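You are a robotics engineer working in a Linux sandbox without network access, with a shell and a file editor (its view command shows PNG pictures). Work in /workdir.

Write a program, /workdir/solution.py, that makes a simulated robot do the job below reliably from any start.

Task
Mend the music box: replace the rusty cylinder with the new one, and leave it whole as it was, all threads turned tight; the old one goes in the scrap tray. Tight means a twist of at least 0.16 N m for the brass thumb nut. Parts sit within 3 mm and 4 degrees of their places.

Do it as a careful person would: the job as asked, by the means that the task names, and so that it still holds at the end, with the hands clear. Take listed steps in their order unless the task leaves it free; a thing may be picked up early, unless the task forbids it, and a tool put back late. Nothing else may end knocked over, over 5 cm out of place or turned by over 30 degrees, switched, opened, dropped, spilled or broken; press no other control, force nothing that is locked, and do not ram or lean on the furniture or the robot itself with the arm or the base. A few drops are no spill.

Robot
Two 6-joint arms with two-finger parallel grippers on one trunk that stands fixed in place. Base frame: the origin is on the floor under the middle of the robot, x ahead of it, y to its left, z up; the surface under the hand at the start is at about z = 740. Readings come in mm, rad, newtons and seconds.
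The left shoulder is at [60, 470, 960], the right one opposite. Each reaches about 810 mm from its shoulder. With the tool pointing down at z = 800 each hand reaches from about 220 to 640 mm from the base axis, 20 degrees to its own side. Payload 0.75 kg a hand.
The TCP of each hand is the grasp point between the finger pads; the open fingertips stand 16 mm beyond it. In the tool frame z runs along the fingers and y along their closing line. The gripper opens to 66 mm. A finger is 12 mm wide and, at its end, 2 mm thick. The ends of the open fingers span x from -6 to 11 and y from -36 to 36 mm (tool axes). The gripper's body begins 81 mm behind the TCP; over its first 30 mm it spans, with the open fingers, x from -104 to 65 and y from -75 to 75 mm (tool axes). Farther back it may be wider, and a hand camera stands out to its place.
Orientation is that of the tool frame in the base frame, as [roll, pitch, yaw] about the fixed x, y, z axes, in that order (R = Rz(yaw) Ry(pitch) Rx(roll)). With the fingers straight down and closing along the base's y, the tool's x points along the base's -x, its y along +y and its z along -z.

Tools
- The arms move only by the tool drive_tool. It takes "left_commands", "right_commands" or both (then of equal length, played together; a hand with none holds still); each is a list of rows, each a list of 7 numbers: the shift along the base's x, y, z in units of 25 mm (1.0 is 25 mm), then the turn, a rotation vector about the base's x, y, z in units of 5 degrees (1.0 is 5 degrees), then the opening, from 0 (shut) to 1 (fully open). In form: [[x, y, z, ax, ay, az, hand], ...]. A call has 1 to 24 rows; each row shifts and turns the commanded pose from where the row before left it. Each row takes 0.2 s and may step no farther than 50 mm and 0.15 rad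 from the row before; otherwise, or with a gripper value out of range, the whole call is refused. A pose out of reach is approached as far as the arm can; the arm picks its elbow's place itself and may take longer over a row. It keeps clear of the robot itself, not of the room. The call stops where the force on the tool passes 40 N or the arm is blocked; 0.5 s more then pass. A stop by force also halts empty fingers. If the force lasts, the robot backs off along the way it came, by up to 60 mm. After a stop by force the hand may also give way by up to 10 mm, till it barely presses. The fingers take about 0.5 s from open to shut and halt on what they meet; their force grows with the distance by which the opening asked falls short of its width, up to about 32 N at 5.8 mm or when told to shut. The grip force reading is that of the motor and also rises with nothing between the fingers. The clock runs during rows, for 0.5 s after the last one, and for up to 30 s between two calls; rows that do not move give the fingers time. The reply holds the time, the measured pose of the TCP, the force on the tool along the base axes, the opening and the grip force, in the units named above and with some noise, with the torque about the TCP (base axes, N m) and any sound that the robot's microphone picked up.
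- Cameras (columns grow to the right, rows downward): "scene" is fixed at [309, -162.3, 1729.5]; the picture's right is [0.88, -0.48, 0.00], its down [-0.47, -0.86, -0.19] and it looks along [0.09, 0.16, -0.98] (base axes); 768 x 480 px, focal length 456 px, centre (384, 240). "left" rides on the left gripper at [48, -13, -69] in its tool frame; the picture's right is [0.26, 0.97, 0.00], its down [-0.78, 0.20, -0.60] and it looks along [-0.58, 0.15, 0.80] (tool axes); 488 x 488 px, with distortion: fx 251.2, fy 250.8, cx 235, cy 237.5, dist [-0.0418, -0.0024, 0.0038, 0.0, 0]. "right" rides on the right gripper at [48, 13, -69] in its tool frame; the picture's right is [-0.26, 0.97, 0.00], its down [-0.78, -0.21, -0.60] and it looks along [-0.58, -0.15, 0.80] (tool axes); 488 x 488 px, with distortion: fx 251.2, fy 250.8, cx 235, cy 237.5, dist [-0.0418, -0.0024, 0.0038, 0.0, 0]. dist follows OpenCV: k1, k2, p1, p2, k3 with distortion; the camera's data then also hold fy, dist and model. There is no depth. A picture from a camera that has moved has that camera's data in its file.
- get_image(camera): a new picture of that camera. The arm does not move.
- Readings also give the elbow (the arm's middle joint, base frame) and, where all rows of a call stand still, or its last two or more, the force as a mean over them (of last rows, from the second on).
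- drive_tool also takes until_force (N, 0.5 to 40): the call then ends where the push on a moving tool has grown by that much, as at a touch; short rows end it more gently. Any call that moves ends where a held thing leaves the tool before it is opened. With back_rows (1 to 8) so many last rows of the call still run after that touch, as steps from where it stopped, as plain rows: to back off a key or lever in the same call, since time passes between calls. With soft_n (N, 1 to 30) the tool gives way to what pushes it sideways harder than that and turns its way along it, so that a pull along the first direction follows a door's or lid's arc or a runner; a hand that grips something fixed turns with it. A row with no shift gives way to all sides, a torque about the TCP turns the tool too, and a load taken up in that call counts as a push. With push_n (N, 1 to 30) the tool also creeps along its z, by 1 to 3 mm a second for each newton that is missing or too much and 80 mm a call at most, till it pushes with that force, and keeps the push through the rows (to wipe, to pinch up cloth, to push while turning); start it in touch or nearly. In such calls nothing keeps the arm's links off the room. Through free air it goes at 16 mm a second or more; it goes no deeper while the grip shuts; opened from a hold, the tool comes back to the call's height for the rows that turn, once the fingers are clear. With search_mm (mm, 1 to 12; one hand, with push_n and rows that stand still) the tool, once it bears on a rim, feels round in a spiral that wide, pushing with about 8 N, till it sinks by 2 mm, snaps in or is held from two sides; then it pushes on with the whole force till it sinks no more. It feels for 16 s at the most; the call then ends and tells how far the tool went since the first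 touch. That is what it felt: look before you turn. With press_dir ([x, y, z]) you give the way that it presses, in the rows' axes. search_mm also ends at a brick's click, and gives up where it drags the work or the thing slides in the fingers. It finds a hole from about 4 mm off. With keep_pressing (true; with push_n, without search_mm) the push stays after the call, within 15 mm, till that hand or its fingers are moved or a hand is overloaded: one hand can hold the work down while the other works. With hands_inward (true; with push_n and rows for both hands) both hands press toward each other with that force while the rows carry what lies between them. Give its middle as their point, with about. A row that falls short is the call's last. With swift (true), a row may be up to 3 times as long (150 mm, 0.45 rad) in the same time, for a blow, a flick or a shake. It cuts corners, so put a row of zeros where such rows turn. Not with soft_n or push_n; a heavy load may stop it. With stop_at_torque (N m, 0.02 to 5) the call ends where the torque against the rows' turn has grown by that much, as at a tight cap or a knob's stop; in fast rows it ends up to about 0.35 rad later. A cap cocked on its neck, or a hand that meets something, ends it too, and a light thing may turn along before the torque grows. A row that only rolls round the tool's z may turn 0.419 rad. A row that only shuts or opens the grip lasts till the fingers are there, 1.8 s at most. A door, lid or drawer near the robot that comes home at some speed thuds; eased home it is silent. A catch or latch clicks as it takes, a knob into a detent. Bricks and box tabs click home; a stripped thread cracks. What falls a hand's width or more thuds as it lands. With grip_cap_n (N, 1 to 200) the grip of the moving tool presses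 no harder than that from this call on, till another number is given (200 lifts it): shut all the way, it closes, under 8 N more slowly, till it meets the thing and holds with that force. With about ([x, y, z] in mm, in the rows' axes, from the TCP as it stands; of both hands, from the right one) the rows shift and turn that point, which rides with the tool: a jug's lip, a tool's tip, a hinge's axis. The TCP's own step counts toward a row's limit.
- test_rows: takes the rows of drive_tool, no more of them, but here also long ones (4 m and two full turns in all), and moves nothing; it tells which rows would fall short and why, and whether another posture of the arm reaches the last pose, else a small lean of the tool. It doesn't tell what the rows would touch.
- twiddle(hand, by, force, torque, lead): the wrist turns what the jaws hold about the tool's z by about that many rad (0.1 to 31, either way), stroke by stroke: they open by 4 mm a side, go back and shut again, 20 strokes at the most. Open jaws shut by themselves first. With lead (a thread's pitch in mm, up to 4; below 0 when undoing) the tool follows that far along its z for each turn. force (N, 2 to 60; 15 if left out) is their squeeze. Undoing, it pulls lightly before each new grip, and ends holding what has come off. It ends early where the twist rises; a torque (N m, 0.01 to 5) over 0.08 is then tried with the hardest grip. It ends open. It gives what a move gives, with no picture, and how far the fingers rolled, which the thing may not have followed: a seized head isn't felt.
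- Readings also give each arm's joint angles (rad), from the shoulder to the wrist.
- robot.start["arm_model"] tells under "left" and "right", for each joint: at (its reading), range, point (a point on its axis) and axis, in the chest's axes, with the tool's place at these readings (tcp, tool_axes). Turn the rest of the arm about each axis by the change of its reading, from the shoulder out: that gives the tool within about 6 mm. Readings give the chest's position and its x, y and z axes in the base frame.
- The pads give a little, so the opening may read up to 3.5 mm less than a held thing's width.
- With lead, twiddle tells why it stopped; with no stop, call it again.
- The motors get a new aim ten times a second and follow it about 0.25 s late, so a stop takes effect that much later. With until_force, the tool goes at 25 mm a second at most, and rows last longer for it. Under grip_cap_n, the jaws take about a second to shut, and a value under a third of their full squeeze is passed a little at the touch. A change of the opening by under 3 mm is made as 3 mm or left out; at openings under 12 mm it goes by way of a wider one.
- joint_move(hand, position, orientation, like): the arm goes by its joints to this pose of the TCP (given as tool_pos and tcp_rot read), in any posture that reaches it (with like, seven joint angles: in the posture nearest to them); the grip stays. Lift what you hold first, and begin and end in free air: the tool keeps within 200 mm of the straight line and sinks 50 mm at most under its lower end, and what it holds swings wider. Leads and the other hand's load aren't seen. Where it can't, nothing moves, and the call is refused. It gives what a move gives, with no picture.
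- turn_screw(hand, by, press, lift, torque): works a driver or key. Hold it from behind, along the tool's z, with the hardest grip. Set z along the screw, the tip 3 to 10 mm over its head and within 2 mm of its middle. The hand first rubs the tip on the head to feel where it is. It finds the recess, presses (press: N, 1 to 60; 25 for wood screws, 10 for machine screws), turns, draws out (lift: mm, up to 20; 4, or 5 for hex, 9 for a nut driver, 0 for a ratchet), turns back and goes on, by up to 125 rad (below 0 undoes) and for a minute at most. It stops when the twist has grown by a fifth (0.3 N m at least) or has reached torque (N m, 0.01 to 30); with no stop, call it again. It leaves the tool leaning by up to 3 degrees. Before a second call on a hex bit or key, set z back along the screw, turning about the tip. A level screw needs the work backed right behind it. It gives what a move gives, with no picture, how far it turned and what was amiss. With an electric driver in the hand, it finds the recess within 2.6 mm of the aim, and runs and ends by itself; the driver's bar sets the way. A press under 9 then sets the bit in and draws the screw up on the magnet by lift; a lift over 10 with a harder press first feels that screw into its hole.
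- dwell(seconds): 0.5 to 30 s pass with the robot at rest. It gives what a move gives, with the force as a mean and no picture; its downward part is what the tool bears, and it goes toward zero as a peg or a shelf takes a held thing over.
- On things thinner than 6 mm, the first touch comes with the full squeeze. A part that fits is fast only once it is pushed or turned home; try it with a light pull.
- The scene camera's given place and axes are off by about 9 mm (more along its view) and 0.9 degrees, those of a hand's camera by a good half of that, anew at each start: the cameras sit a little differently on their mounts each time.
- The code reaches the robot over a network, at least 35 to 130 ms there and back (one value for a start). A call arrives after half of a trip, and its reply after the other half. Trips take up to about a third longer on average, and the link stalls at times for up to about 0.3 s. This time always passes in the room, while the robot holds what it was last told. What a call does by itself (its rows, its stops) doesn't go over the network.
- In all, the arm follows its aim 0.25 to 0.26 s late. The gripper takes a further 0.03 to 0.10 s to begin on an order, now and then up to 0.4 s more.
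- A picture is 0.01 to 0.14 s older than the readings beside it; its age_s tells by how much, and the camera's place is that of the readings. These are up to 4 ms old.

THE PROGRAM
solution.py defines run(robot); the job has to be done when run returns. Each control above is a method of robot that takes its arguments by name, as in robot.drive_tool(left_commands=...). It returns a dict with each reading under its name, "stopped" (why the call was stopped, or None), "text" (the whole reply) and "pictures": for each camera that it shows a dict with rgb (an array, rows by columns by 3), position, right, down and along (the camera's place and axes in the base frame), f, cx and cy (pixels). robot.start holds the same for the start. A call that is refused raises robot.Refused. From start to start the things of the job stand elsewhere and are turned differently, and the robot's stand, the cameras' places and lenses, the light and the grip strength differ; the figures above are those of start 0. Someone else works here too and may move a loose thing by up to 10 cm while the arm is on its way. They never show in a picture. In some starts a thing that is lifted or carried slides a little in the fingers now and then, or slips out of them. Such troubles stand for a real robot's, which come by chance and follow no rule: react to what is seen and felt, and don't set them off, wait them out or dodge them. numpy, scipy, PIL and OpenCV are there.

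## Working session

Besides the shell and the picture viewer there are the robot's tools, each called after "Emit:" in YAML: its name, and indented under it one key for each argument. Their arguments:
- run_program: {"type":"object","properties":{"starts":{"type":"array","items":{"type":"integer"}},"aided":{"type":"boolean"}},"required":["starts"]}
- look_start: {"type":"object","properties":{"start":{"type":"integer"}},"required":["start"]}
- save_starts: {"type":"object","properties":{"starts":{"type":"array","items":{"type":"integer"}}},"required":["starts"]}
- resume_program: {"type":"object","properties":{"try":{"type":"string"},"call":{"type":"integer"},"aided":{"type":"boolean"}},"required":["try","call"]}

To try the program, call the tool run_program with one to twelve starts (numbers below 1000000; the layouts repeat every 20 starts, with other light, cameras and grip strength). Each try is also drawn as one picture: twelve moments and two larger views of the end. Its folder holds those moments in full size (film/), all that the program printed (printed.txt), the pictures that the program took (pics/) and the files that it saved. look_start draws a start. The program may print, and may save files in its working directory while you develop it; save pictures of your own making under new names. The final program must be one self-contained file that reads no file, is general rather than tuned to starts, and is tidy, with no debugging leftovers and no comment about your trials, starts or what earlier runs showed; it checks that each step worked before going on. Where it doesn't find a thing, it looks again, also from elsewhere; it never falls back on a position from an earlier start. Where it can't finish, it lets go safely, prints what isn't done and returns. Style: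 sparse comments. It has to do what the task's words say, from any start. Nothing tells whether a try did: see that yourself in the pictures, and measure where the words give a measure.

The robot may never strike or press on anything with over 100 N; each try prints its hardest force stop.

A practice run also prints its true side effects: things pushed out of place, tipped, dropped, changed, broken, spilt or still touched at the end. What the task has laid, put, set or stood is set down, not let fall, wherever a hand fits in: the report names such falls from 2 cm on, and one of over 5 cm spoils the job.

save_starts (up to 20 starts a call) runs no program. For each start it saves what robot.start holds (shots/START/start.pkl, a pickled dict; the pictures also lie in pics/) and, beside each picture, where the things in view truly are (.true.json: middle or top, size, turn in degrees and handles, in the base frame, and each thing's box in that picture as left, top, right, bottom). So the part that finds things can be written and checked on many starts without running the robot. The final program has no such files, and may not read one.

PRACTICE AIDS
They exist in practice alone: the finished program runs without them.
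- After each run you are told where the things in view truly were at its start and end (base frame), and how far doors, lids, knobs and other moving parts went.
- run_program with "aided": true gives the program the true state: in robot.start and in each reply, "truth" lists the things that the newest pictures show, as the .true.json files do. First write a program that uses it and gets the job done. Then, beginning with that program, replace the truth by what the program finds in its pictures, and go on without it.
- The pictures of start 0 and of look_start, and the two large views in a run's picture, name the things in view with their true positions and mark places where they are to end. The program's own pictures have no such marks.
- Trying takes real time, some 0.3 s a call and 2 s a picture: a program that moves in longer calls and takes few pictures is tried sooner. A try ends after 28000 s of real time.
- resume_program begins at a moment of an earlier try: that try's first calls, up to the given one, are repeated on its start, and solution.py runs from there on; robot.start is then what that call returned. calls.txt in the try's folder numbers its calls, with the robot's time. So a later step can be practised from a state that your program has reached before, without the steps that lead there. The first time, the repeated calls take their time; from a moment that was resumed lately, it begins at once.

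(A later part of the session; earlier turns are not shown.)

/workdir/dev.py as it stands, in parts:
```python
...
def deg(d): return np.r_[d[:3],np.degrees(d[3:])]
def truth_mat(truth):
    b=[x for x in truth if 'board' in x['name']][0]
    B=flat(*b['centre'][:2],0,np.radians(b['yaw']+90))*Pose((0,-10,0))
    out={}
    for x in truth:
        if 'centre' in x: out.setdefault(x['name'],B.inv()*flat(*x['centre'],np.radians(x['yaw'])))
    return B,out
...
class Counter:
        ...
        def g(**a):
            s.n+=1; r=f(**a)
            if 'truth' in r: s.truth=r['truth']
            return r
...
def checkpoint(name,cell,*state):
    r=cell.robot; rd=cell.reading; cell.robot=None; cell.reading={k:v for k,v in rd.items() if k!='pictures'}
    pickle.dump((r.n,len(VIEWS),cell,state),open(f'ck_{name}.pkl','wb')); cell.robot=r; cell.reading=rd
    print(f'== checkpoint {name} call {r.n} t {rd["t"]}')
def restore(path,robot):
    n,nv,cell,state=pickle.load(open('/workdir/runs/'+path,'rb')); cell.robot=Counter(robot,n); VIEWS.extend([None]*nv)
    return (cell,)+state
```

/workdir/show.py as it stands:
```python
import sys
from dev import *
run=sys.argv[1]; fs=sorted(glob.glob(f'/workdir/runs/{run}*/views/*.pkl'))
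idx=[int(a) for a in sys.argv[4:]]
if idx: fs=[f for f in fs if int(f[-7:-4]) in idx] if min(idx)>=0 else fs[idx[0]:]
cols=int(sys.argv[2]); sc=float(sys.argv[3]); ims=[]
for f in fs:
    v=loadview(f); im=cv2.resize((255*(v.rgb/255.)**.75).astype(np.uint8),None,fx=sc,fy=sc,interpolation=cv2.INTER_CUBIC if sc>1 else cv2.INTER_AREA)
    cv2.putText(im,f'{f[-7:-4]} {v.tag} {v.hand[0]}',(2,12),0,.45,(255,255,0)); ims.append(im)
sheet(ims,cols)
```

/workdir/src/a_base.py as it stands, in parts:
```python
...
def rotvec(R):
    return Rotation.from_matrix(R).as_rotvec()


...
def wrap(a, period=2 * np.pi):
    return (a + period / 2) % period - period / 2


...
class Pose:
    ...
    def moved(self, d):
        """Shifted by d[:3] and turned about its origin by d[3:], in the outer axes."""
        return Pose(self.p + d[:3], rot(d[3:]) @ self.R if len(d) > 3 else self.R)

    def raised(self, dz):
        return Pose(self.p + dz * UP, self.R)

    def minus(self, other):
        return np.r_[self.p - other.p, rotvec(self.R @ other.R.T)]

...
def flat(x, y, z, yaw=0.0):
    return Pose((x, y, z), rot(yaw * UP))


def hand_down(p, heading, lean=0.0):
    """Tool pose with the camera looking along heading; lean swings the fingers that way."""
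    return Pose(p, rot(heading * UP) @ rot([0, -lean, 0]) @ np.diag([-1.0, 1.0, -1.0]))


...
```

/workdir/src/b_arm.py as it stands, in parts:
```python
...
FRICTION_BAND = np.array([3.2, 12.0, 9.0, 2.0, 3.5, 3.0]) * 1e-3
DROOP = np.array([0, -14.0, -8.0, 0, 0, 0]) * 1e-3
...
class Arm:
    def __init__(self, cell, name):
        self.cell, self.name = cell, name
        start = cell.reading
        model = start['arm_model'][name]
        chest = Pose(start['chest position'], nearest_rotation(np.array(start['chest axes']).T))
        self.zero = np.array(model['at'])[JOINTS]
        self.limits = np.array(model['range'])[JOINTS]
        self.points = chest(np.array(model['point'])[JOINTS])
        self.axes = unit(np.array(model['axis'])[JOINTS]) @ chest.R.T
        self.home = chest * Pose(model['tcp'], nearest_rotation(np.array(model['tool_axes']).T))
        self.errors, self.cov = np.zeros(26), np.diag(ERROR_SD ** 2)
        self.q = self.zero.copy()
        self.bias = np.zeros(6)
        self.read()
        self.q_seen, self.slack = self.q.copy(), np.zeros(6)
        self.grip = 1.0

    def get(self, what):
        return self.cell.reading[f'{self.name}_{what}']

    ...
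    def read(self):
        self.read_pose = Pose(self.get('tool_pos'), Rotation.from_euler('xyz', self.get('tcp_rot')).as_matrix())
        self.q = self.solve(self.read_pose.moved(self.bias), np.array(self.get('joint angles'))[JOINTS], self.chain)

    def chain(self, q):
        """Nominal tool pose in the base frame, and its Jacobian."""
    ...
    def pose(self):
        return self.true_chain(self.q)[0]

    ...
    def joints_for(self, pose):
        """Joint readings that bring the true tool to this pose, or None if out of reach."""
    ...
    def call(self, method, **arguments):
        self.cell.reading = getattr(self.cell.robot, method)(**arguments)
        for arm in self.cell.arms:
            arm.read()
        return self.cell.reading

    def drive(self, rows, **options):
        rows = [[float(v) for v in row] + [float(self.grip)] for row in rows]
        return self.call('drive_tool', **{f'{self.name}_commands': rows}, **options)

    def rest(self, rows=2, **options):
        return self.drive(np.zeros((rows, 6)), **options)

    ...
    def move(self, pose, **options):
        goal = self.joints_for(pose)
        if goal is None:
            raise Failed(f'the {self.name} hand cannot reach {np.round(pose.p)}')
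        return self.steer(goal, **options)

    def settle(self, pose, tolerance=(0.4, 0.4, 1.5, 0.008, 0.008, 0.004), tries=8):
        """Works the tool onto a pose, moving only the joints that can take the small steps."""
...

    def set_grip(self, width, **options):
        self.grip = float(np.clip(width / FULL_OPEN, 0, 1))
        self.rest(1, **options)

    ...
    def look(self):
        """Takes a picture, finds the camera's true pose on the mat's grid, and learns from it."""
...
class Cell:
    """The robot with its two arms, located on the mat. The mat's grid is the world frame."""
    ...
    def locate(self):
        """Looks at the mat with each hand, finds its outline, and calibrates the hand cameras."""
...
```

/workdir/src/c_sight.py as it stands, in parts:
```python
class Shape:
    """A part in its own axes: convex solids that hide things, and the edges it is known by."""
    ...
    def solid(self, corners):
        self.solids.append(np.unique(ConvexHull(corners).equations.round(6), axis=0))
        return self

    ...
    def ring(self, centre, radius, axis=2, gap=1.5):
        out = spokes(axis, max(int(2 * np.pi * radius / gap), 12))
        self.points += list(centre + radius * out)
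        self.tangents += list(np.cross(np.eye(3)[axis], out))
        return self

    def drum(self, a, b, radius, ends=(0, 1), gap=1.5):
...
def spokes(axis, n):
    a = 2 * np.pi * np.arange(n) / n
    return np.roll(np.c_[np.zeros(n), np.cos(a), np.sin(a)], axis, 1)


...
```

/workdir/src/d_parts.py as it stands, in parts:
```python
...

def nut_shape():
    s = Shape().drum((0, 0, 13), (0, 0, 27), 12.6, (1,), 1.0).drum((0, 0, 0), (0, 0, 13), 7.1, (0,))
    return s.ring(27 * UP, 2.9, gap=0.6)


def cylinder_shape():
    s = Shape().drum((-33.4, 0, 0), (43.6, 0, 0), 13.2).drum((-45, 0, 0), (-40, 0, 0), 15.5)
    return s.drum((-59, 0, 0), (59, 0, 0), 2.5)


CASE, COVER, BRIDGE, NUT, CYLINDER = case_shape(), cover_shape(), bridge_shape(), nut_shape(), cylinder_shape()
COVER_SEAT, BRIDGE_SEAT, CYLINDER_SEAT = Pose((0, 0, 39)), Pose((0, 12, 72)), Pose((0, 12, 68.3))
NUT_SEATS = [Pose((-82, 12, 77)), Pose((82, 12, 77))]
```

View /workdir/v/o1.png

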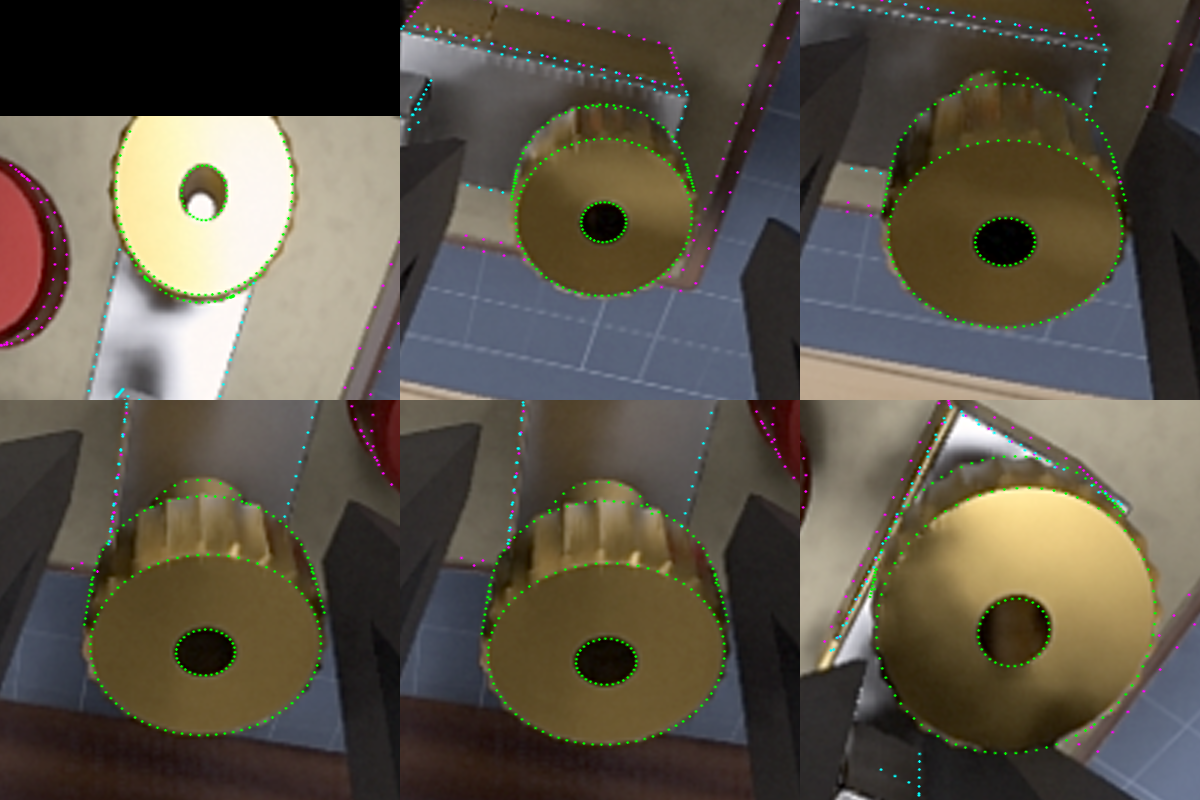

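```bash
cd /workdir; python3 - <<'E'
s=open('/workdir/src/d_parts.py').read()
a=s.index('def nut_shape'); b=s.index('def cylinder_shape')
s=s[:a]+'''def nut_shape():
    s = Shape().drum((0, 0, 16), (0, 0, 26), 13.1, (0,), 1.0).drum((0, 0, 0), (0, 0, 16), 7.3, (0,))
    s.solid(np.vstack([12.3 * spokes(2, 16) + 26.9 * UP, 20 * UP]))
    return s.ring(26.9 * UP, 12.3, gap=1.0).ring(26.9 * UP, 3.15, gap=0.6)


'''+s[b:]
open('/workdir/src/d_parts.py','w').write(s)
s=open('/workdir/src/b_arm.py').read()
s=s.replace("""        rows = [[float(v) for v in row] + [float(self.grip)] for row in rows]
        return self.call(""","""        for row in rows:
            self.aim_R = rot(np.radians(5) * np.array(row[3:])) @ self.aim_R
        rows = [[float(v) for v in row] + [float(self.grip)] for row in rows]
        return self.call(""")
s=s.replace("""        self.grip = 1.0
""","""        self.grip = 1.0
        self.aim_R = np.diag([-1.0, 1, -1])
""")
s=s.replace("""    def set_grip(self""","""    def roll(self, angle, step=0.4, **options):
        \"\"\"Turns the tool about its own axis, counterclockwise as seen from behind it.\"\"\"
        n = int(np.ceil(abs(angle) / step))
        row = np.r_[0, 0, 0, -self.aim_R[:, 2] * angle / n / np.radians(5)]
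        for i in range(0, n, 24):
            stopped = self.drive([row] * min(n - i, 24), **options)['stopped']
            if stopped:
                break
        self.slack[5] = FRICTION_BAND[5] * np.sign(angle)
        return stopped

    def set_grip(self""")
open('/workdir/src/b_arm.py','w').write(s)
E
cat > solution.py <<'E'
import sys; sys.path.insert(0,'/workdir')
from dev import *
def run(robot):
    B,T=truth_mat(robot.start['truth'])
    cell=Cell(Counter(robot)); vs=cell.locate()
    a=cell.left
    def chk(t): print('   aim',t,1e3*rotvec(a.aim_R@a.chain(a.q+DROOP+a.slack)[0].R.T),a.q)
    K=T['glazed cover']; K=flat(*K.p[:2],785,K.yaw); yaw=K.yaw
    hd=0.0; chk('loc')
    a.move(hand_down((*K.p[:2],940),hd)); v=a.look('closed'); f=Fit([v],COVER,K,[5,5,0,0,0,.05]); K=f.pose; print(K.p,f.share); chk('')
    P=hand_down(K((0,0,91)),hd)
    a.move(P.raised(40)); a.set_grip(45); v=a.look(); f=Fit([v],COVER,K,[2,2,0,0,0,.02]); K=f.pose; print(K.p,f.share); chk('')
    P=hand_down(K((0,0,91)),hd)
    a.settle(P.raised(40)); a.move(P); chk('')
    a.set_grip(0); a.rest(3); a.move(P.raised(90),step=10); chk('lifted')
    Q=hand_down((0,370,876-39),hd+np.pi/2+wrap(-np.pi/2-yaw))
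    a.move(Q.raised(39+90)); chk(''); a.move(Q.raised(20)); a.look('park'); chk('')
    s=a.move(Q.raised(-6),step=3,until_force=4); a.set_grip(44); a.move(Q.raised(80)); chk('')
    C=K*COVER_SEAT.inv()
    def see(tag,C,spread=(3,3,0,0,0,.03)):
        v=a.look(tag); f=Fit([v],CASE,C,spread,[(BRIDGE,C*BRIDGE_SEAT)]+[(NUT,C*s) for s in NUT_SEATS]); print(tag,f.pose.p,f.pose.yaw,f.share,f.count); return v,f.pose
    N=C*NUT_SEATS[0]
    G=hand_down(N((0,0,26)),-2.9)
    a.move(G.raised(70)); v,C=see('open',C); chk('')
    checkpoint('open',cell,C)
    h=0
    for i in range(9):
        N=(C*NUT_SEATS[0]).raised(h); G=hand_down(N((0,0,26)),-2.9)
        a.move(G); v,C=see('pre',C); N=(C*NUT_SEATS[0]).raised(h); G=hand_down(N((0,0,26)),-2.9)
        a.settle(G,(0.8,0.8,1.5,.01,.01,.1),4); print(' at',deg(a.pose.minus(G))); chk('')
        a.set_grip(0); a.rest(2); print(' grip',a.opening,a.get('torque'),a.get('mean force'),deg(a.pose.minus(G)))
        a.roll(.4); print(' t',a.get('torque'),a.get('force'))
        a.roll(4.8); print(' t',a.get('torque'),a.get('force'),a.opening,deg(a.pose.minus(G)))
        v,C=see('turned',C); N=(C*NUT_SEATS[0]); f=Fit([v],NUT,N.raised(h+1),(.7,.7,2,0,0,0)); h=f.pose.p[2]-N.p[2]; print(' nut',f.pose.p-N.p,f.share,v.tool.inv()(f.pose((0,0,27))))
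        if i>=2:
            z=a.pose.p[2]; s=a.move(a.pose.raised(5),step=2.5); a.rest(3); print(' pull',s,a.pose.p[2]-z,a.get('mean force'))
            v,C=see('pulled',C); N=(C*NUT_SEATS[0]); f=Fit([v],NUT,N.raised(h+2),(1.5,1.5,3,0,0,0)); print(' nut',f.pose.p-N.p,f.share)
            if f.pose.p[2]-N.p[2]>h+2.5: break
        a.set_grip(44); a.roll(-5.2)
    checkpoint('free',cell,C)
    a.move(a.pose.raised(25),step=5); a.look('lifted')
    a.move(hand_down(N((0,0,70)),0).moved([20,0,0])); a.look('lifted')
E
```

```text
(no output)
```

Emit:
run_program:
  starts: [5]
  aided: true

```text
start 5: the program ran to its end; ended at 172 s after 145 calls; force stops 0; side effects: tune nut is still touched; picture: runs/008_start5/film.png
truly, at the start (base frame, mm): walnut music box case middle [395.0, 128.0, 788.0], turned -85.0 degrees; new cylinder middle [319.0, -145.0, 760.0], turned 133.0 degrees; steel bridge middle [406.0, 139.0, 830.0], turned -85.0 degrees; glazed cover middle [394.0, 138.0, 832.0], turned -85.0 degrees; brass thumb nut middle [400.0, 221.0, 836.0], turned -85.0 degrees; brass thumb nut middle [413.0, 58.0, 836.0], turned -85.0 degrees; rusty cylinder middle [406.0, 139.0, 815.0], turned -85.0 degrees; scrap tray top [449.0, -162.0, 750.0], turned -88.0 degrees; scrap tray middle [449.0, -162.0, 759.0], turned -88.0 degrees; blue craft board middle [353.0, 96.0, 755.0], turned -88.0 degrees; music box leaflet middle [692.0, 96.0, 873.0], turned -86.0 degrees
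truly, at the end (base frame, mm): walnut music box case middle [391.0, 130.0, 788.0], turned -83.0 degrees; new cylinder middle [319.0, -145.0, 761.0], turned 133.0 degrees; steel bridge middle [401.0, 142.0, 830.0], turned -83.0 degrees; glazed cover middle [338.0, 457.0, 793.0], turned 2.0 degrees; brass thumb nut middle [410.0, 225.0, 878.0], turned 9.0 degrees; brass thumb nut middle [412.0, 61.0, 836.0], turned -83.0 degrees; rusty cylinder middle [401.0, 141.0, 815.0], turned -83.0 degrees; scrap tray top [450.0, -162.0, 750.0], turned -88.0 degrees; blue craft board middle [353.0, 96.0, 755.0], turned -88.0 degrees; music box leaflet middle [692.0, 96.0, 873.0], turned -86.0 degrees; scrap tray middle [450.0, -162.0, 759.0], turned -88.0 degrees
9, 0.4, 0.1] 24.4 [ -0.13   0.73   0.54   0.24  -0.39 -62.76]
turned [ 41.13  51.7  746.  ] -1.5173960796578854 0.5095813960091792 234
 nut [0.08 0.12 4.35] 0.6598693112710345 [ 0.48 -0.34 -1.22]
 pull None 0.47037978378739354 [-0.43, -0.26, -10.85]
pulled [ 39.75  51.87 746.  ] -1.5094786310518802 0.5093832917853867 223
 nut [0.16 0.05 4.97] 0.6511626556973622
pre [ 40.28  51.79 746.  ] -1.5063894393181947 0.46706749233958544 312
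 at [ 1.8  -1.04  1.97 -0.15 -0.34 -0.2 ]
   aim  [ 1.97  1.   -0.15] [ 0.66  0.38  1.76 -0.05  0.99 -2.23]
 grip 24.4 [0.23, 0.17, 0.01] [-1.61, 1.87, -0.15] [ 2.43  0.21  2.27 -0.05 -0.26 -0.03]
 t [0.1, 0.04, -0.09] [-4.3, 3.1, 2.1]
 t [0.21, 0.08, -0.03] [-1.8, 2.2, 3.4] 24.4 [  1.79  -0.97   2.88   0.01  -0.32 -62.91]
turned [ 40.3   51.79 746.  ] -1.510661416322759 0.526659209607418 244
 nut [0.07 0.19 5.2 ] 0.620312266741838 [-1.65 -0.45  1.43]
 pull None 0.14176692479372832 [0.45, -0.98, -13.86]
pulled [ 39.34  52.13 746.  ] -1.5029225770387988 0.5301722436946802 226
 nut [0.06 0.14 5.33] 0.6072204962522407
pre [ 39.67  52.04 746.  ] -1.5007636015498322 0.45785944070063794 303
 at [-0.17  0.73 -1.37  0.34  0.25  0.08]
   aim  [-4.5  -3.53 -1.33] [ 0.67  0.38  1.76 -0.05  1.   -2.22]
 grip 24.7 [0.19, 0.11, 0.02] [3.55, -3.82, -0.25] [-0.53  0.41 -2.28 -0.03 -0.14 -0.01]
 t [0.12, 0.1, -0.03] [5.5, -5.5, 0.1]
 t [-0.13, -0.07, -0.04] [3.3, -3.4, -3.3] 24.7 [ -0.53   1.08  -1.28   0.08  -0.07 -62.1 ]
turned [ 39.32  52.33 746.  ] -1.500760335712538 0.5367007239384498 220
 nut [-0.03  0.23  5.99] 0.6648807806693402 [ 0.24 -0.37 -2.94]
 pull None 1.110437205555968 [-1.54, 0.12, -13.67]
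pulled [ 37.13  52.47 746.  ] -1.487588674481482 0.43538359891623146 231
 nut [0.13 0.14 7.21] 0.6693884976083566
pre [ 37.88  52.79 746.  ] -1.482687726399189 0.45470982125799647 312
 at [-0.03  0.11  0.22  0.04  0.02  0.08]
   aim  [-1.94  0.17 -1.03] [ 0.67  0.37  1.78 -0.05  0.99 -2.22]
 grip 25.0 [-0.08, -0.11, -0.05] [-1.99, 2.48, -0.13] [-0.24  0.19  0.43  0.13  0.16  0.19]
 t [0.07, -0.08, -0.02] [-1.3, 2.1, -0.4]
 t [0.05, -0.03, -0.01] [-2.3, 1.9, 0.4] 25.0 [  0.36  -0.15   0.75  -0.12   0.17 -62.24]
turned [ 37.58  53.   746.  ] -1.4846735481176394 0.5059011288057406 238
 nut [ 0.46 -0.15  6.61] 0.6577324320171346 [ 0.05 -0.36 -0.5 ]
 pull None 4.045622725240264 [0.35, -0.11, -2.48]
pulled [ 37.49  53.03 746.  ] -1.4848413517923955 0.5238967014706215 245
 nut [ 1.52 -1.1  10.59] 0.6287961522962209
== checkpoint free call 141 t 165.0
```

```bash
cd /workdir; cat runs/008_start5/printed.txt; python3 show.py 008 3 1 -6
```

```text
   aim loc [11.93  8.38  1.96] [ 0.53 -0.15  1.83  0.1   1.64  0.53]
[ 43.22  50.88 785.  ] 0.6812765534401652
   aim  [ 4.71 -1.26  0.12] [ 0.82  0.45  1.34 -0.05  1.36  0.83]
[ 43.43  50.86 785.  ] 0.683701430172772
   aim  [ 2.7  -4.46 -1.76] [ 0.8   0.46  1.41 -0.05  1.27  0.82]
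   aim  [-1.15 -4.18 -4.62] [ 0.81  0.5   1.47 -0.05  1.17  0.82]
   aim lifted [-2.94 -7.38  7.03] [ 0.81  0.43  1.3  -0.05  1.42  0.8 ]
   aim  [-1.93 10.24  3.  ] [ 0.09 -0.23  2.11 -0.06  1.25  1.63]
   aim  [ 1.71  2.57 -0.32] [ 0.09  0.    2.32 -0.05  0.82  1.62]
   aim  [ 3.31 17.36 -4.26] [ 0.08 -0.15  2.23 -0.05  1.06  1.61]
open [ 42.96  50.59 746.  ] -1.5328424363545563 0.5489205871807245 410
   aim  [ 0.15 -1.72 -5.36] [ 0.65  0.3   1.66 -0.04  1.17 -2.24]
== checkpoint open call 32 t 44.9
pre [ 42.84  50.5  746.  ] -1.5332562659709998 0.46852759322954834 326
 at [ 0.38 -0.18 -0.77 -0.26 -0.47 -0.55]
   aim  [-2.29  2.81  3.64] [ 0.66  0.4   1.75 -0.05  0.98 -2.24]
 grip 24.4 [0.18, -0.1, 0.04] [-1.63, 1.29, 0.17] [ 0.72  0.58 -0.65 -0.29 -0.36 -0.44]
 t [0.16, 0.0, -0.01] [-2.2, 1.9, 1.9]
 t [0.23, -0.1, -0.04] [-2.3, 1.6, 1.0] 24.3 [  0.71  -0.11  -0.15  -0.15  -0.73 -63.13]
turned [ 42.72  50.54 746.  ] -1.5340936192094488 0.5174831457826157 220
 nut [0.11 0.21 1.04] 0.6510001754133338 [-0.86 -0.27 -1.71]
pre [ 42.92  50.47 746.  ] -1.532869012758134 0.4758105304939054 334
 at [ 0.42  0.53 -0.73  0.19  0.04 -0.21]
   aim  [1.75 2.71 2.32] [ 0.66  0.4   1.74 -0.05  0.99 -2.23]
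 grip 24.3 [-0.07, 0.02, 0.01] [1.82, -1.8, -0.13] [ 0.23  0.84 -0.93  0.2   0.05 -0.03]
 t [0.01, 0.11, -0.04] [2.2, -1.3, 0.3]
 t [-0.22, 0.16, -0.03] [2.2, -2.6, 2.3] 24.3 [  0.14   0.41  -0.3   -0.06   0.13 -62.58]
turned [ 42.64  50.58 746.  ] -1.5344232279009598 0.5161832305411167 225
 nut [-0.01  0.24  1.76] 0.6576501778266722 [-0.8  -0.31 -1.81]
pre [ 42.86  50.59 746.  ] -1.532808564427858 0.47146054146619937 339
 at [-1.09  0.43 -0.32  0.01  0.36  0.25]
   aim  [ 1.41 -3.67 -2.6 ] [ 0.66  0.4   1.75 -0.04  1.   -2.23]
 grip 24.4 [-0.22, -0.2, -0.02] [-0.33, 0.7, -0.17] [-1.53  0.07 -0.24  0.2   0.29  0.14]
 t [-0.06, 0.13, -0.02] [2.1, -2.3, -0.2]
 t [-0.11, 0.16, -0.06] [1.0, -0.9, 2.3] 24.4 [ -1.08   1.56   0.23   0.15   0.2  -62.29]
turned [ 42.39  51.06 746.  ] -1.5307107552679273 0.5217100067194158 219
 nut [0.11 0.14 2.81] 0.6492172200095457 [ 1.15 -0.37 -1.32]
 pull None 0.8672841107495515 [-0.18, -0.58, -14.27]
pulled [ 41.51  51.31 746.  ] -1.5226551895020326 0.5118557554021406 219
 nut [0.21 0.06 3.23] 0.6509107434486614
pre [ 41.75  51.23 746.  ] -1.5209555231053675 0.4694577897175129 321
 at [-0.8   0.54 -1.48 -0.    0.04 -0.02]
   aim  [-1.59  1.73  0.73] [ 0.66  0.39  1.76 -0.05  0.99 -2.23]
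 grip 24.4 [0.27, 0.1, -0.01] [3.14, -2.38, 0.66] [-1.18  0.03 -1.64 -0.26  0.16 -0.02]
 t [0.04, 0.0, -0.08] [3.1, -3.2, 0.3]
 t [-0.07, -0.01, -0.04] [-2.5, 1.4, 5.5] 24.4 [ -0.85   1.37  -0.94  -0.29   0.18 -62.45]
turned [ 41.38  51.6  746.  ] -1.5204979370538552 0.5252732746111494 216
 nut [0.08 0.14 3.5 ] 0.6563107748995739 [ 0.82 -0.25 -2.36]
 pull None 0.9541174713934879 [-1.45, 0.93, -14.12]
pulled [ 40.82  51.3  746.  ] -1.518319753361741 0.48889827402441116 223
 nut [0.18 0.08 4.56] 0.6608613921791194
pre [ 41.25  51.63 746.  ] -1.5158518539429386 0.4569416964848713 318
 at [-0.64  0.03 -0.72 -0.02 -0.12  0.01]
   aim  [-5.87 -8.11 -1.96] [ 0.66  0.39  1.76 -0.05  0.99 -2.23]
 grip 24.6 [0.0, -0.04, -0.02] [0.65, -0.32, -2.49] [-0.65 -0.07 -0.23 -0.01 -0.18  0.06]
 t [0.15, 0.16, -0.04] [0.7, -1.1, 0.6]
 t [0.2, -0.07, -0.07] [-1.9, 0.4, 0.1] 24.4 [ -0.13   0.73   0.54   0.24  -0.39 -62.76]
turned [ 41.13  51.7  746.  ] -1.5173960796578854 0.5095813960091792 234
 nut [0.08 0.12 4.35] 0.6598693112710345 [ 0.48 -0.34 -1.22]
 pull None 0.47037978378739354 [-0.43, -0.26, -10.85]
pulled [ 39.75  51.87 746.  ] -1.5094786310518802 0.5093832917853867 223
 nut [0.16 0.05 4.97] 0.6511626556973622
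pre [ 40.28  51.79 746.  ] -1.5063894393181947 0.46706749233958544 312
 at [ 1.8  -1.04  1.97 -0.15 -0.34 -0.2 ]
   aim  [ 1.97  1.   -0.15] [ 0.66  0.38  1.76 -0.05  0.99 -2.23]
 grip 24.4 [0.23, 0.17, 0.01] [-1.61, 1.87, -0.15] [ 2.43  0.21  2.27 -0.05 -0.26 -0.03]
 t [0.1, 0.04, -0.09] [-4.3, 3.1, 2.1]
 t [0.21, 0.08, -0.03] [-1.8, 2.2, 3.4] 24.4 [  1.79  -0.97   2.88   0.01  -0.32 -62.91]
turned [ 40.3   51.79 746.  ] -1.510661416322759 0.526659209607418 244
 nut [0.07 0.19 5.2 ] 0.620312266741838 [-1.65 -0.45  1.43]
 pull None 0.14176692479372832 [0.45, -0.98, -13.86]
pulled [ 39.34  52.13 746.  ] -1.5029225770387988 0.5301722436946802 226
 nut [0.06 0.14 5.33] 0.6072204962522407
pre [ 39.67  52.04 746.  ] -1.5007636015498322 0.45785944070063794 303
 at [-0.17  0.73 -1.37  0.34  0.25  0.08]
   aim  [-4.5  -3.53 -1.33] [ 0.67  0.38  1.76 -0.05  1.   -2.22]
 grip 24.7 [0.19, 0.11, 0.02] [3.55, -3.82, -0.25] [-0.53  0.41 -2.28 -0.03 -0.14 -0.01]
 t [0.12, 0.1, -0.03] [5.5, -5.5, 0.1]
 t [-0.13, -0.07, -0.04] [3.3, -3.4, -3.3] 24.7 [ -0.53   1.08  -1.28   0.08  -0.07 -62.1 ]
turned [ 39.32  52.33 746.  ] -1.500760335712538 0.5367007239384498 220
 nut [-0.03  0.23  5.99] 0.6648807806693402 [ 0.24 -0.37 -2.94]
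 pull None 1.110437205555968 [-1.54, 0.12, -13.67]
pulled [ 37.13  52.47 746.  ] -1.487588674481482 0.43538359891623146 231
 nut [0.13 0.14 7.21] 0.6693884976083566
pre [ 37.88  52.79 746.  ] -1.482687726399189 0.45470982125799647 312
 at [-0.03  0.11  0.22  0.04  0.02  0.08]
   aim  [-1.94  0.17 -1.03] [ 0.67  0.37  1.78 -0.05  0.99 -2.22]
 grip 25.0 [-0.08, -0.11, -0.05] [-1.99, 2.48, -0.13] [-0.24  0.19  0.43  0.13  0.16  0.19]
 t [0.07, -0.08, -0.02] [-1.3, 2.1, -0.4]
 t [0.05, -0.03, -0.01] [-2.3, 1.9, 0.4] 25.0 [  0.36  -0.15   0.75  -0.12   0.17 -62.24]
turned [ 37.58  53.   746.  ] -1.4846735481176394 0.5059011288057406 238
 nut [ 0.46 -0.15  6.61] 0.6577324320171346 [ 0.05 -0.36 -0.5 ]
 pull None 4.045622725240264 [0.35, -0.11, -2.48]
pulled [ 37.49  53.03 746.  ] -1.4848413517923955 0.5238967014706215 245
 nut [ 1.52 -1.1  10.59] 0.6287961522962209
== checkpoint free call 141 t 165.0
```

View /workdir/v/o1.png

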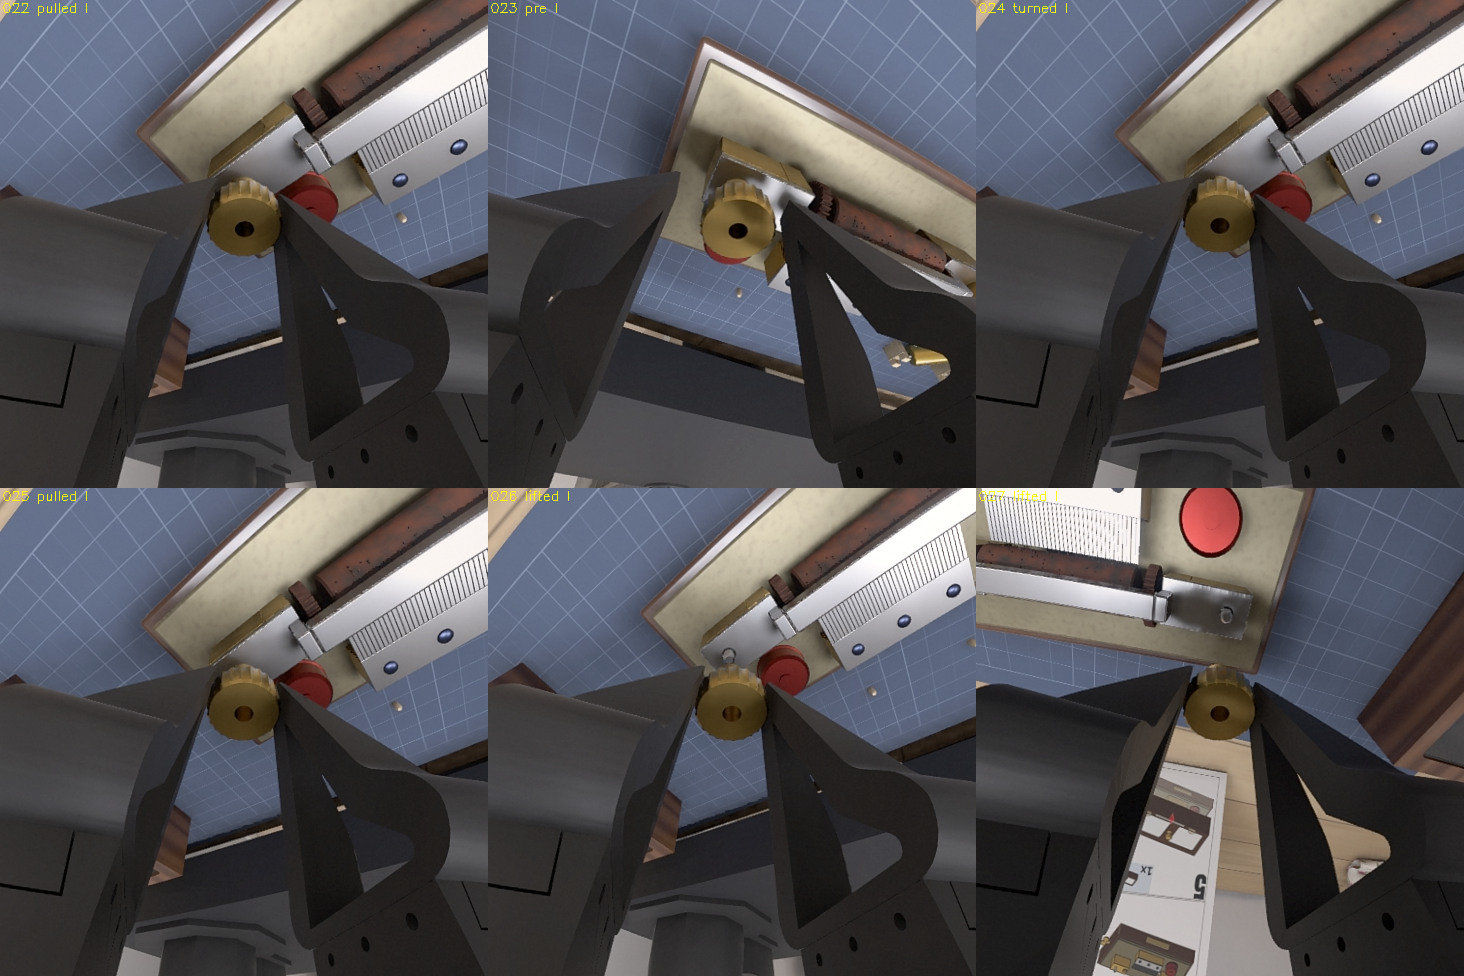

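```bash
cd /workdir
cat > solution.py <<'E'
import sys; sys.path.insert(0,'/workdir')
from dev import *
def run(robot):
    cell,C=restore('008_start5/ck_free.pkl',robot); a=cell.left
    def see(tag,C,spread=(3,3,0,0,0,.03),others=True):
        v=a.look(tag); f=Fit([v],CASE,C,spread,[(BRIDGE,C*BRIDGE_SEAT)]*others); return v,f.pose
    def held(shape,guess,spread=(2,1,3,.05,.05,0)):
        v=a.look('held'); f=Fit([v],shape,v.tool*guess,spread,axes=v.tool.R); g=v.tool.inv()*f.pose; print('held',g.p,np.degrees(rotvec(g.R@guess.R.T)),f.share,f.sd); return g
    def stand(x,y):
        a.move(a.pose.raised(30),step=10); a.move(hand_down(a.pose.p+[0,0,20],0)); H=held(NUT,hand_down((0,0,26),0).inv())
        G=flat(x,y,746)*H.inv()
        a.move(Pose((*G.p[:2],900),G.R)); a.move(G.raised(12)); a.look('park')
        s=a.move(G.raised(-3),step=2,until_force=3); a.rest(3); print(s,a.get('mean force'),deg(a.pose.minus(G))); a.look('down')
        a.set_grip(44); a.move(G.raised(30),step=10); v=a.look('stood'); f=Fit([v],NUT,flat(x,y,746),(4,4,0,0,0,0)); print(f.pose.p,f.share)
        a.move(Pose((*G.p[:2],900),G.R))
    stand(-130,120)
    N=C*NUT_SEATS[1]; G=hand_down(N((0,0,26)),-2.9); a.move(G.raised(50)); v,C=see('o',C)
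    h=0
    for i in range(8):
        N=(C*NUT_SEATS[1]).raised(h); G=hand_down(N((0,0,26)),0)
        q=a.joints_for(G); G=hand_down(G.p,-2.7-q[5])
        a.move(G); a.settle(G,(0.8,0.8,1.5,.01,.01,.1),3)
        a.set_grip(0); a.roll(5.4)
        v,C=see('turned',C); N=(C*NUT_SEATS[1]); f=Fit([v],NUT,N.raised(h+1),(.7,.7,2,0,0,0)); h=f.pose.p[2]-N.p[2]; print(' nut',f.pose.p-N.p,f.share,C.p,C.yaw)
        if i<7: a.set_grip(44); a.roll(-5.4)
    z=a.pose.p[2]; s=a.move(a.pose.raised(8),step=2,until_force=4); print(s,a.pose.p[2]-z,a.get('force'))
    stand(-130,180)
    checkpoint('nutsoff',cell,C)
    G=C*hand_down((0,12,99),0); a.move(G.raised(70)); v,C=see('o',C); G=C*hand_down((0,12,99),0)
    a.move(G.raised(25)); a.settle(G.raised(25)); a.move(G); a.look('pre'); a.set_grip(0); print(a.opening)
    s=a.move(G.raised(20),step=4,until_force=8); print(s); a.move(G.raised(45)); H=held(BRIDGE,G.inv()*C*BRIDGE_SEAT,(3,1,2,.05,.05,.02))
    G=flat(130,250,746,-np.pi/2)*H.inv()
    a.move(Pose((*G.p[:2],900),G.R)); a.move(G.raised(12)); a.look('park')
    s=a.move(G.raised(-3),step=2,until_force=3); a.rest(3); print(s,a.get('mean force'),deg(a.pose.minus(G))); a.look('down')
    a.set_grip(44); a.move(G.raised(50),step=10); v=a.look('stood')
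    a.move(Pose((*G.p[:2],900),G.R))
    for hd,off,z,lean in ((0,0,890,0),(np.pi/2,0,870,0),(np.pi,-40,870,0),(np.pi,30,870,0),(0,40,870,0),(np.pi/2,-100,830,.3)):
        G=C*hand_down(rot(hd*UP)@[off,0,z-746]+[0,12,0],hd,lean)
        a.move(Pose((*G.p[:2],900),G.R)); a.move(G); a.look('cyl'); a.move(Pose((*G.p[:2],900),G.R))
    checkpoint('bridgeoff',cell,C)
    a.set_grip(0)
    for y in (-8,-35):
        G=C*hand_down((0,y,69.3+16),0); a.move(G.raised(50)); a.move(G.raised(10)); a.settle(G.raised(10))
        s=a.move(G.raised(-8),step=2,until_force=3); a.rest(3); print('comb',y,s,a.get('mean force'),deg(a.pose.minus(G))); a.look('touch'); a.move(G.raised(30))
E
```

```text
(no output)
```

Emit:
resume_program:
  try: "008_start5"
  call: 141

```text
start 5: the program ran to its end; ended at 393 s after 161 calls; force stops 0; side effects: none; picture: runs/009_start5/film.png
truly, at the start (base frame, mm): walnut music box case middle [395.0, 128.0, 788.0], turned -85.0 degrees; new cylinder middle [319.0, -145.0, 760.0], turned 133.0 degrees; steel bridge middle [406.0, 139.0, 830.0], turned -85.0 degrees; glazed cover middle [394.0, 138.0, 832.0], turned -85.0 degrees; brass thumb nut middle [400.0, 221.0, 836.0], turned -85.0 degrees; brass thumb nut middle [413.0, 58.0, 836.0], turned -85.0 degrees; rusty cylinder middle [406.0, 139.0, 815.0], turned -85.0 degrees; scrap tray top [449.0, -162.0, 750.0], turned -88.0 degrees; scrap tray middle [449.0, -162.0, 759.0], turned -88.0 degrees; blue craft board middle [353.0, 96.0, 755.0], turned -88.0 degrees; music box leaflet middle [692.0, 96.0, 873.0], turned -86.0 degrees
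truly, at the end (base frame, mm): walnut music box case middle [390.0, 131.0, 788.0], turned -83.0 degrees; new cylinder middle [319.0, -145.0, 761.0], turned 133.0 degrees; steel bridge middle [473.0, 344.0, 758.0], turned -87.0 degrees; glazed cover middle [337.0, 457.0, 793.0], turned 2.0 degrees; brass thumb nut middle [219.0, 200.0, 759.0], turned 7.0 degrees; brass thumb nut middle [216.0, 262.0, 759.0], turned 115.0 degrees; rusty cylinder middle [401.0, 142.0, 815.0], turned -83.0 degrees; scrap tray top [450.0, -162.0, 750.0], turned -88.0 degrees; blue craft board middle [353.0, 96.0, 755.0], turned -88.0 degrees; scrap tray middle [450.0, -162.0, 759.0], turned -88.0 degrees; music box leaflet middle [692.0, 96.0, 873.0], turned -86.0 degrees
held [ 0.12 -0.27 26.8 ] [-0.12  0.56  0.  ] 0.662806025715761 [0.22 0.24 0.27 0.01 0.01 0.  ]
stopped in row 9 (left hand): the force on the tool changed by as much as was asked; the commanded pose now lies on the row's line, as far along as the tool got [-0.53, 0.36, 0.7] [ 0.38 -0.79 -0.34  0.38  0.53 -0.31]
[-129.97  119.76  746.  ] 0.509438942783104
 nut [ 0.22 -0.23  1.26] 0.6441503393229832 [ 37.94  53.43 746.  ] -1.4855207734687126
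 nut [ 0.26 -0.28  2.14] 0.6351393078872906 [ 38.04  53.47 746.  ] -1.4851905125739835
 nut [ 0.23 -0.25  2.77] 0.6638224828494766 [ 36.72  53.7  746.  ] -1.4946471044582132
 nut [ 0.26 -0.21  3.75] 0.6014210113286209 [ 36.85  53.65 746.  ] -1.4948223009477686
 nut [ 0.22 -0.26  4.56] 0.6223719149349645 [ 36.97  53.73 746.  ] -1.494474413369271
 nut [ 0.13 -0.19  5.34] 0.6316508736086802 [ 36.97  53.83 746.  ] -1.493533278443009
 nut [ 0.24 -0.26  6.39] 0.6271554835633463 [ 36.89  53.88 746.  ] -1.4915076226332613
 nut [0.19 0.18 6.41] 0.6275604529134533 [ 37.19  54.11 746.  ] -1.4903376718907515
None 10.096952148300943 [1.2, -0.4, -3.0]
held [ 0.54 -0.33 25.09] [ 0.13  0.93 -0.  ] 0.6992580709978703 [0.21 0.22 0.26 0.01 0.01 0.  ]
stopped in row 7 (left hand): the force on the tool changed by as much as was asked; the commanded pose now lies on the row's line, as far along as the tool got [-0.16, 0.45, -1.04] [-0.03  2.18  0.23  0.5   0.33  0.57]
[-129.83  182.56  746.  ] 0.5489086736518484
== checkpoint nutsoff call 234 t 303.9
11.4
None
held [-1.16 -0.16 29.45] [ 1.18 -0.45  0.26] 0.5701678623318623 [0.15 0.12 0.46 0.01 0.   0.  ]
stopped in row 11 (left hand): the force on the tool changed by as much as was asked; the commanded pose now lies on the row's line, as far along as the tool got [-1.38, 0.09, 0.29] [ 0.61  2.57 -1.96 -0.1  -0.22 -0.04]
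== checkpoint bridgeoff call 280 t 367.1
comb -8 stopped in row 8 (left hand): the force on the tool changed by as much as was asked; the commanded pose now lies on the row's line, as far along as the tool got [-1.01, 1.35, -0.02] [-0.53  2.28 -0.53  0.31  0.08  0.09]
comb -35 stopped in row 10 (left hand): the force on the tool changed by as much as was asked; the commanded pose now lies on the row's line, as far along as the tool got [-0.41, 0.48, -0.52] [-2.22  1.19 -0.4   0.06  0.48  0.48]
```

```bash
cd /workdir; ls runs/009_start5/views | tr '\n' ' '; python3 show.py 009 3 1.1 -12
```

```text
026.pkl 027.pkl 028.pkl 029.pkl 030.pkl 031.pkl 032.pkl 033.pkl 034.pkl 035.pkl 036.pkl 037.pkl 038.pkl 039.pkl 040.pkl 041.pkl 042.pkl 043.pkl 044.pkl 045.pkl 046.pkl 047.pkl 048.pkl 049.pkl 050.pkl 051.pkl 052.pkl 053.pkl 054.pkl 055.pkl 056.pkl 
```

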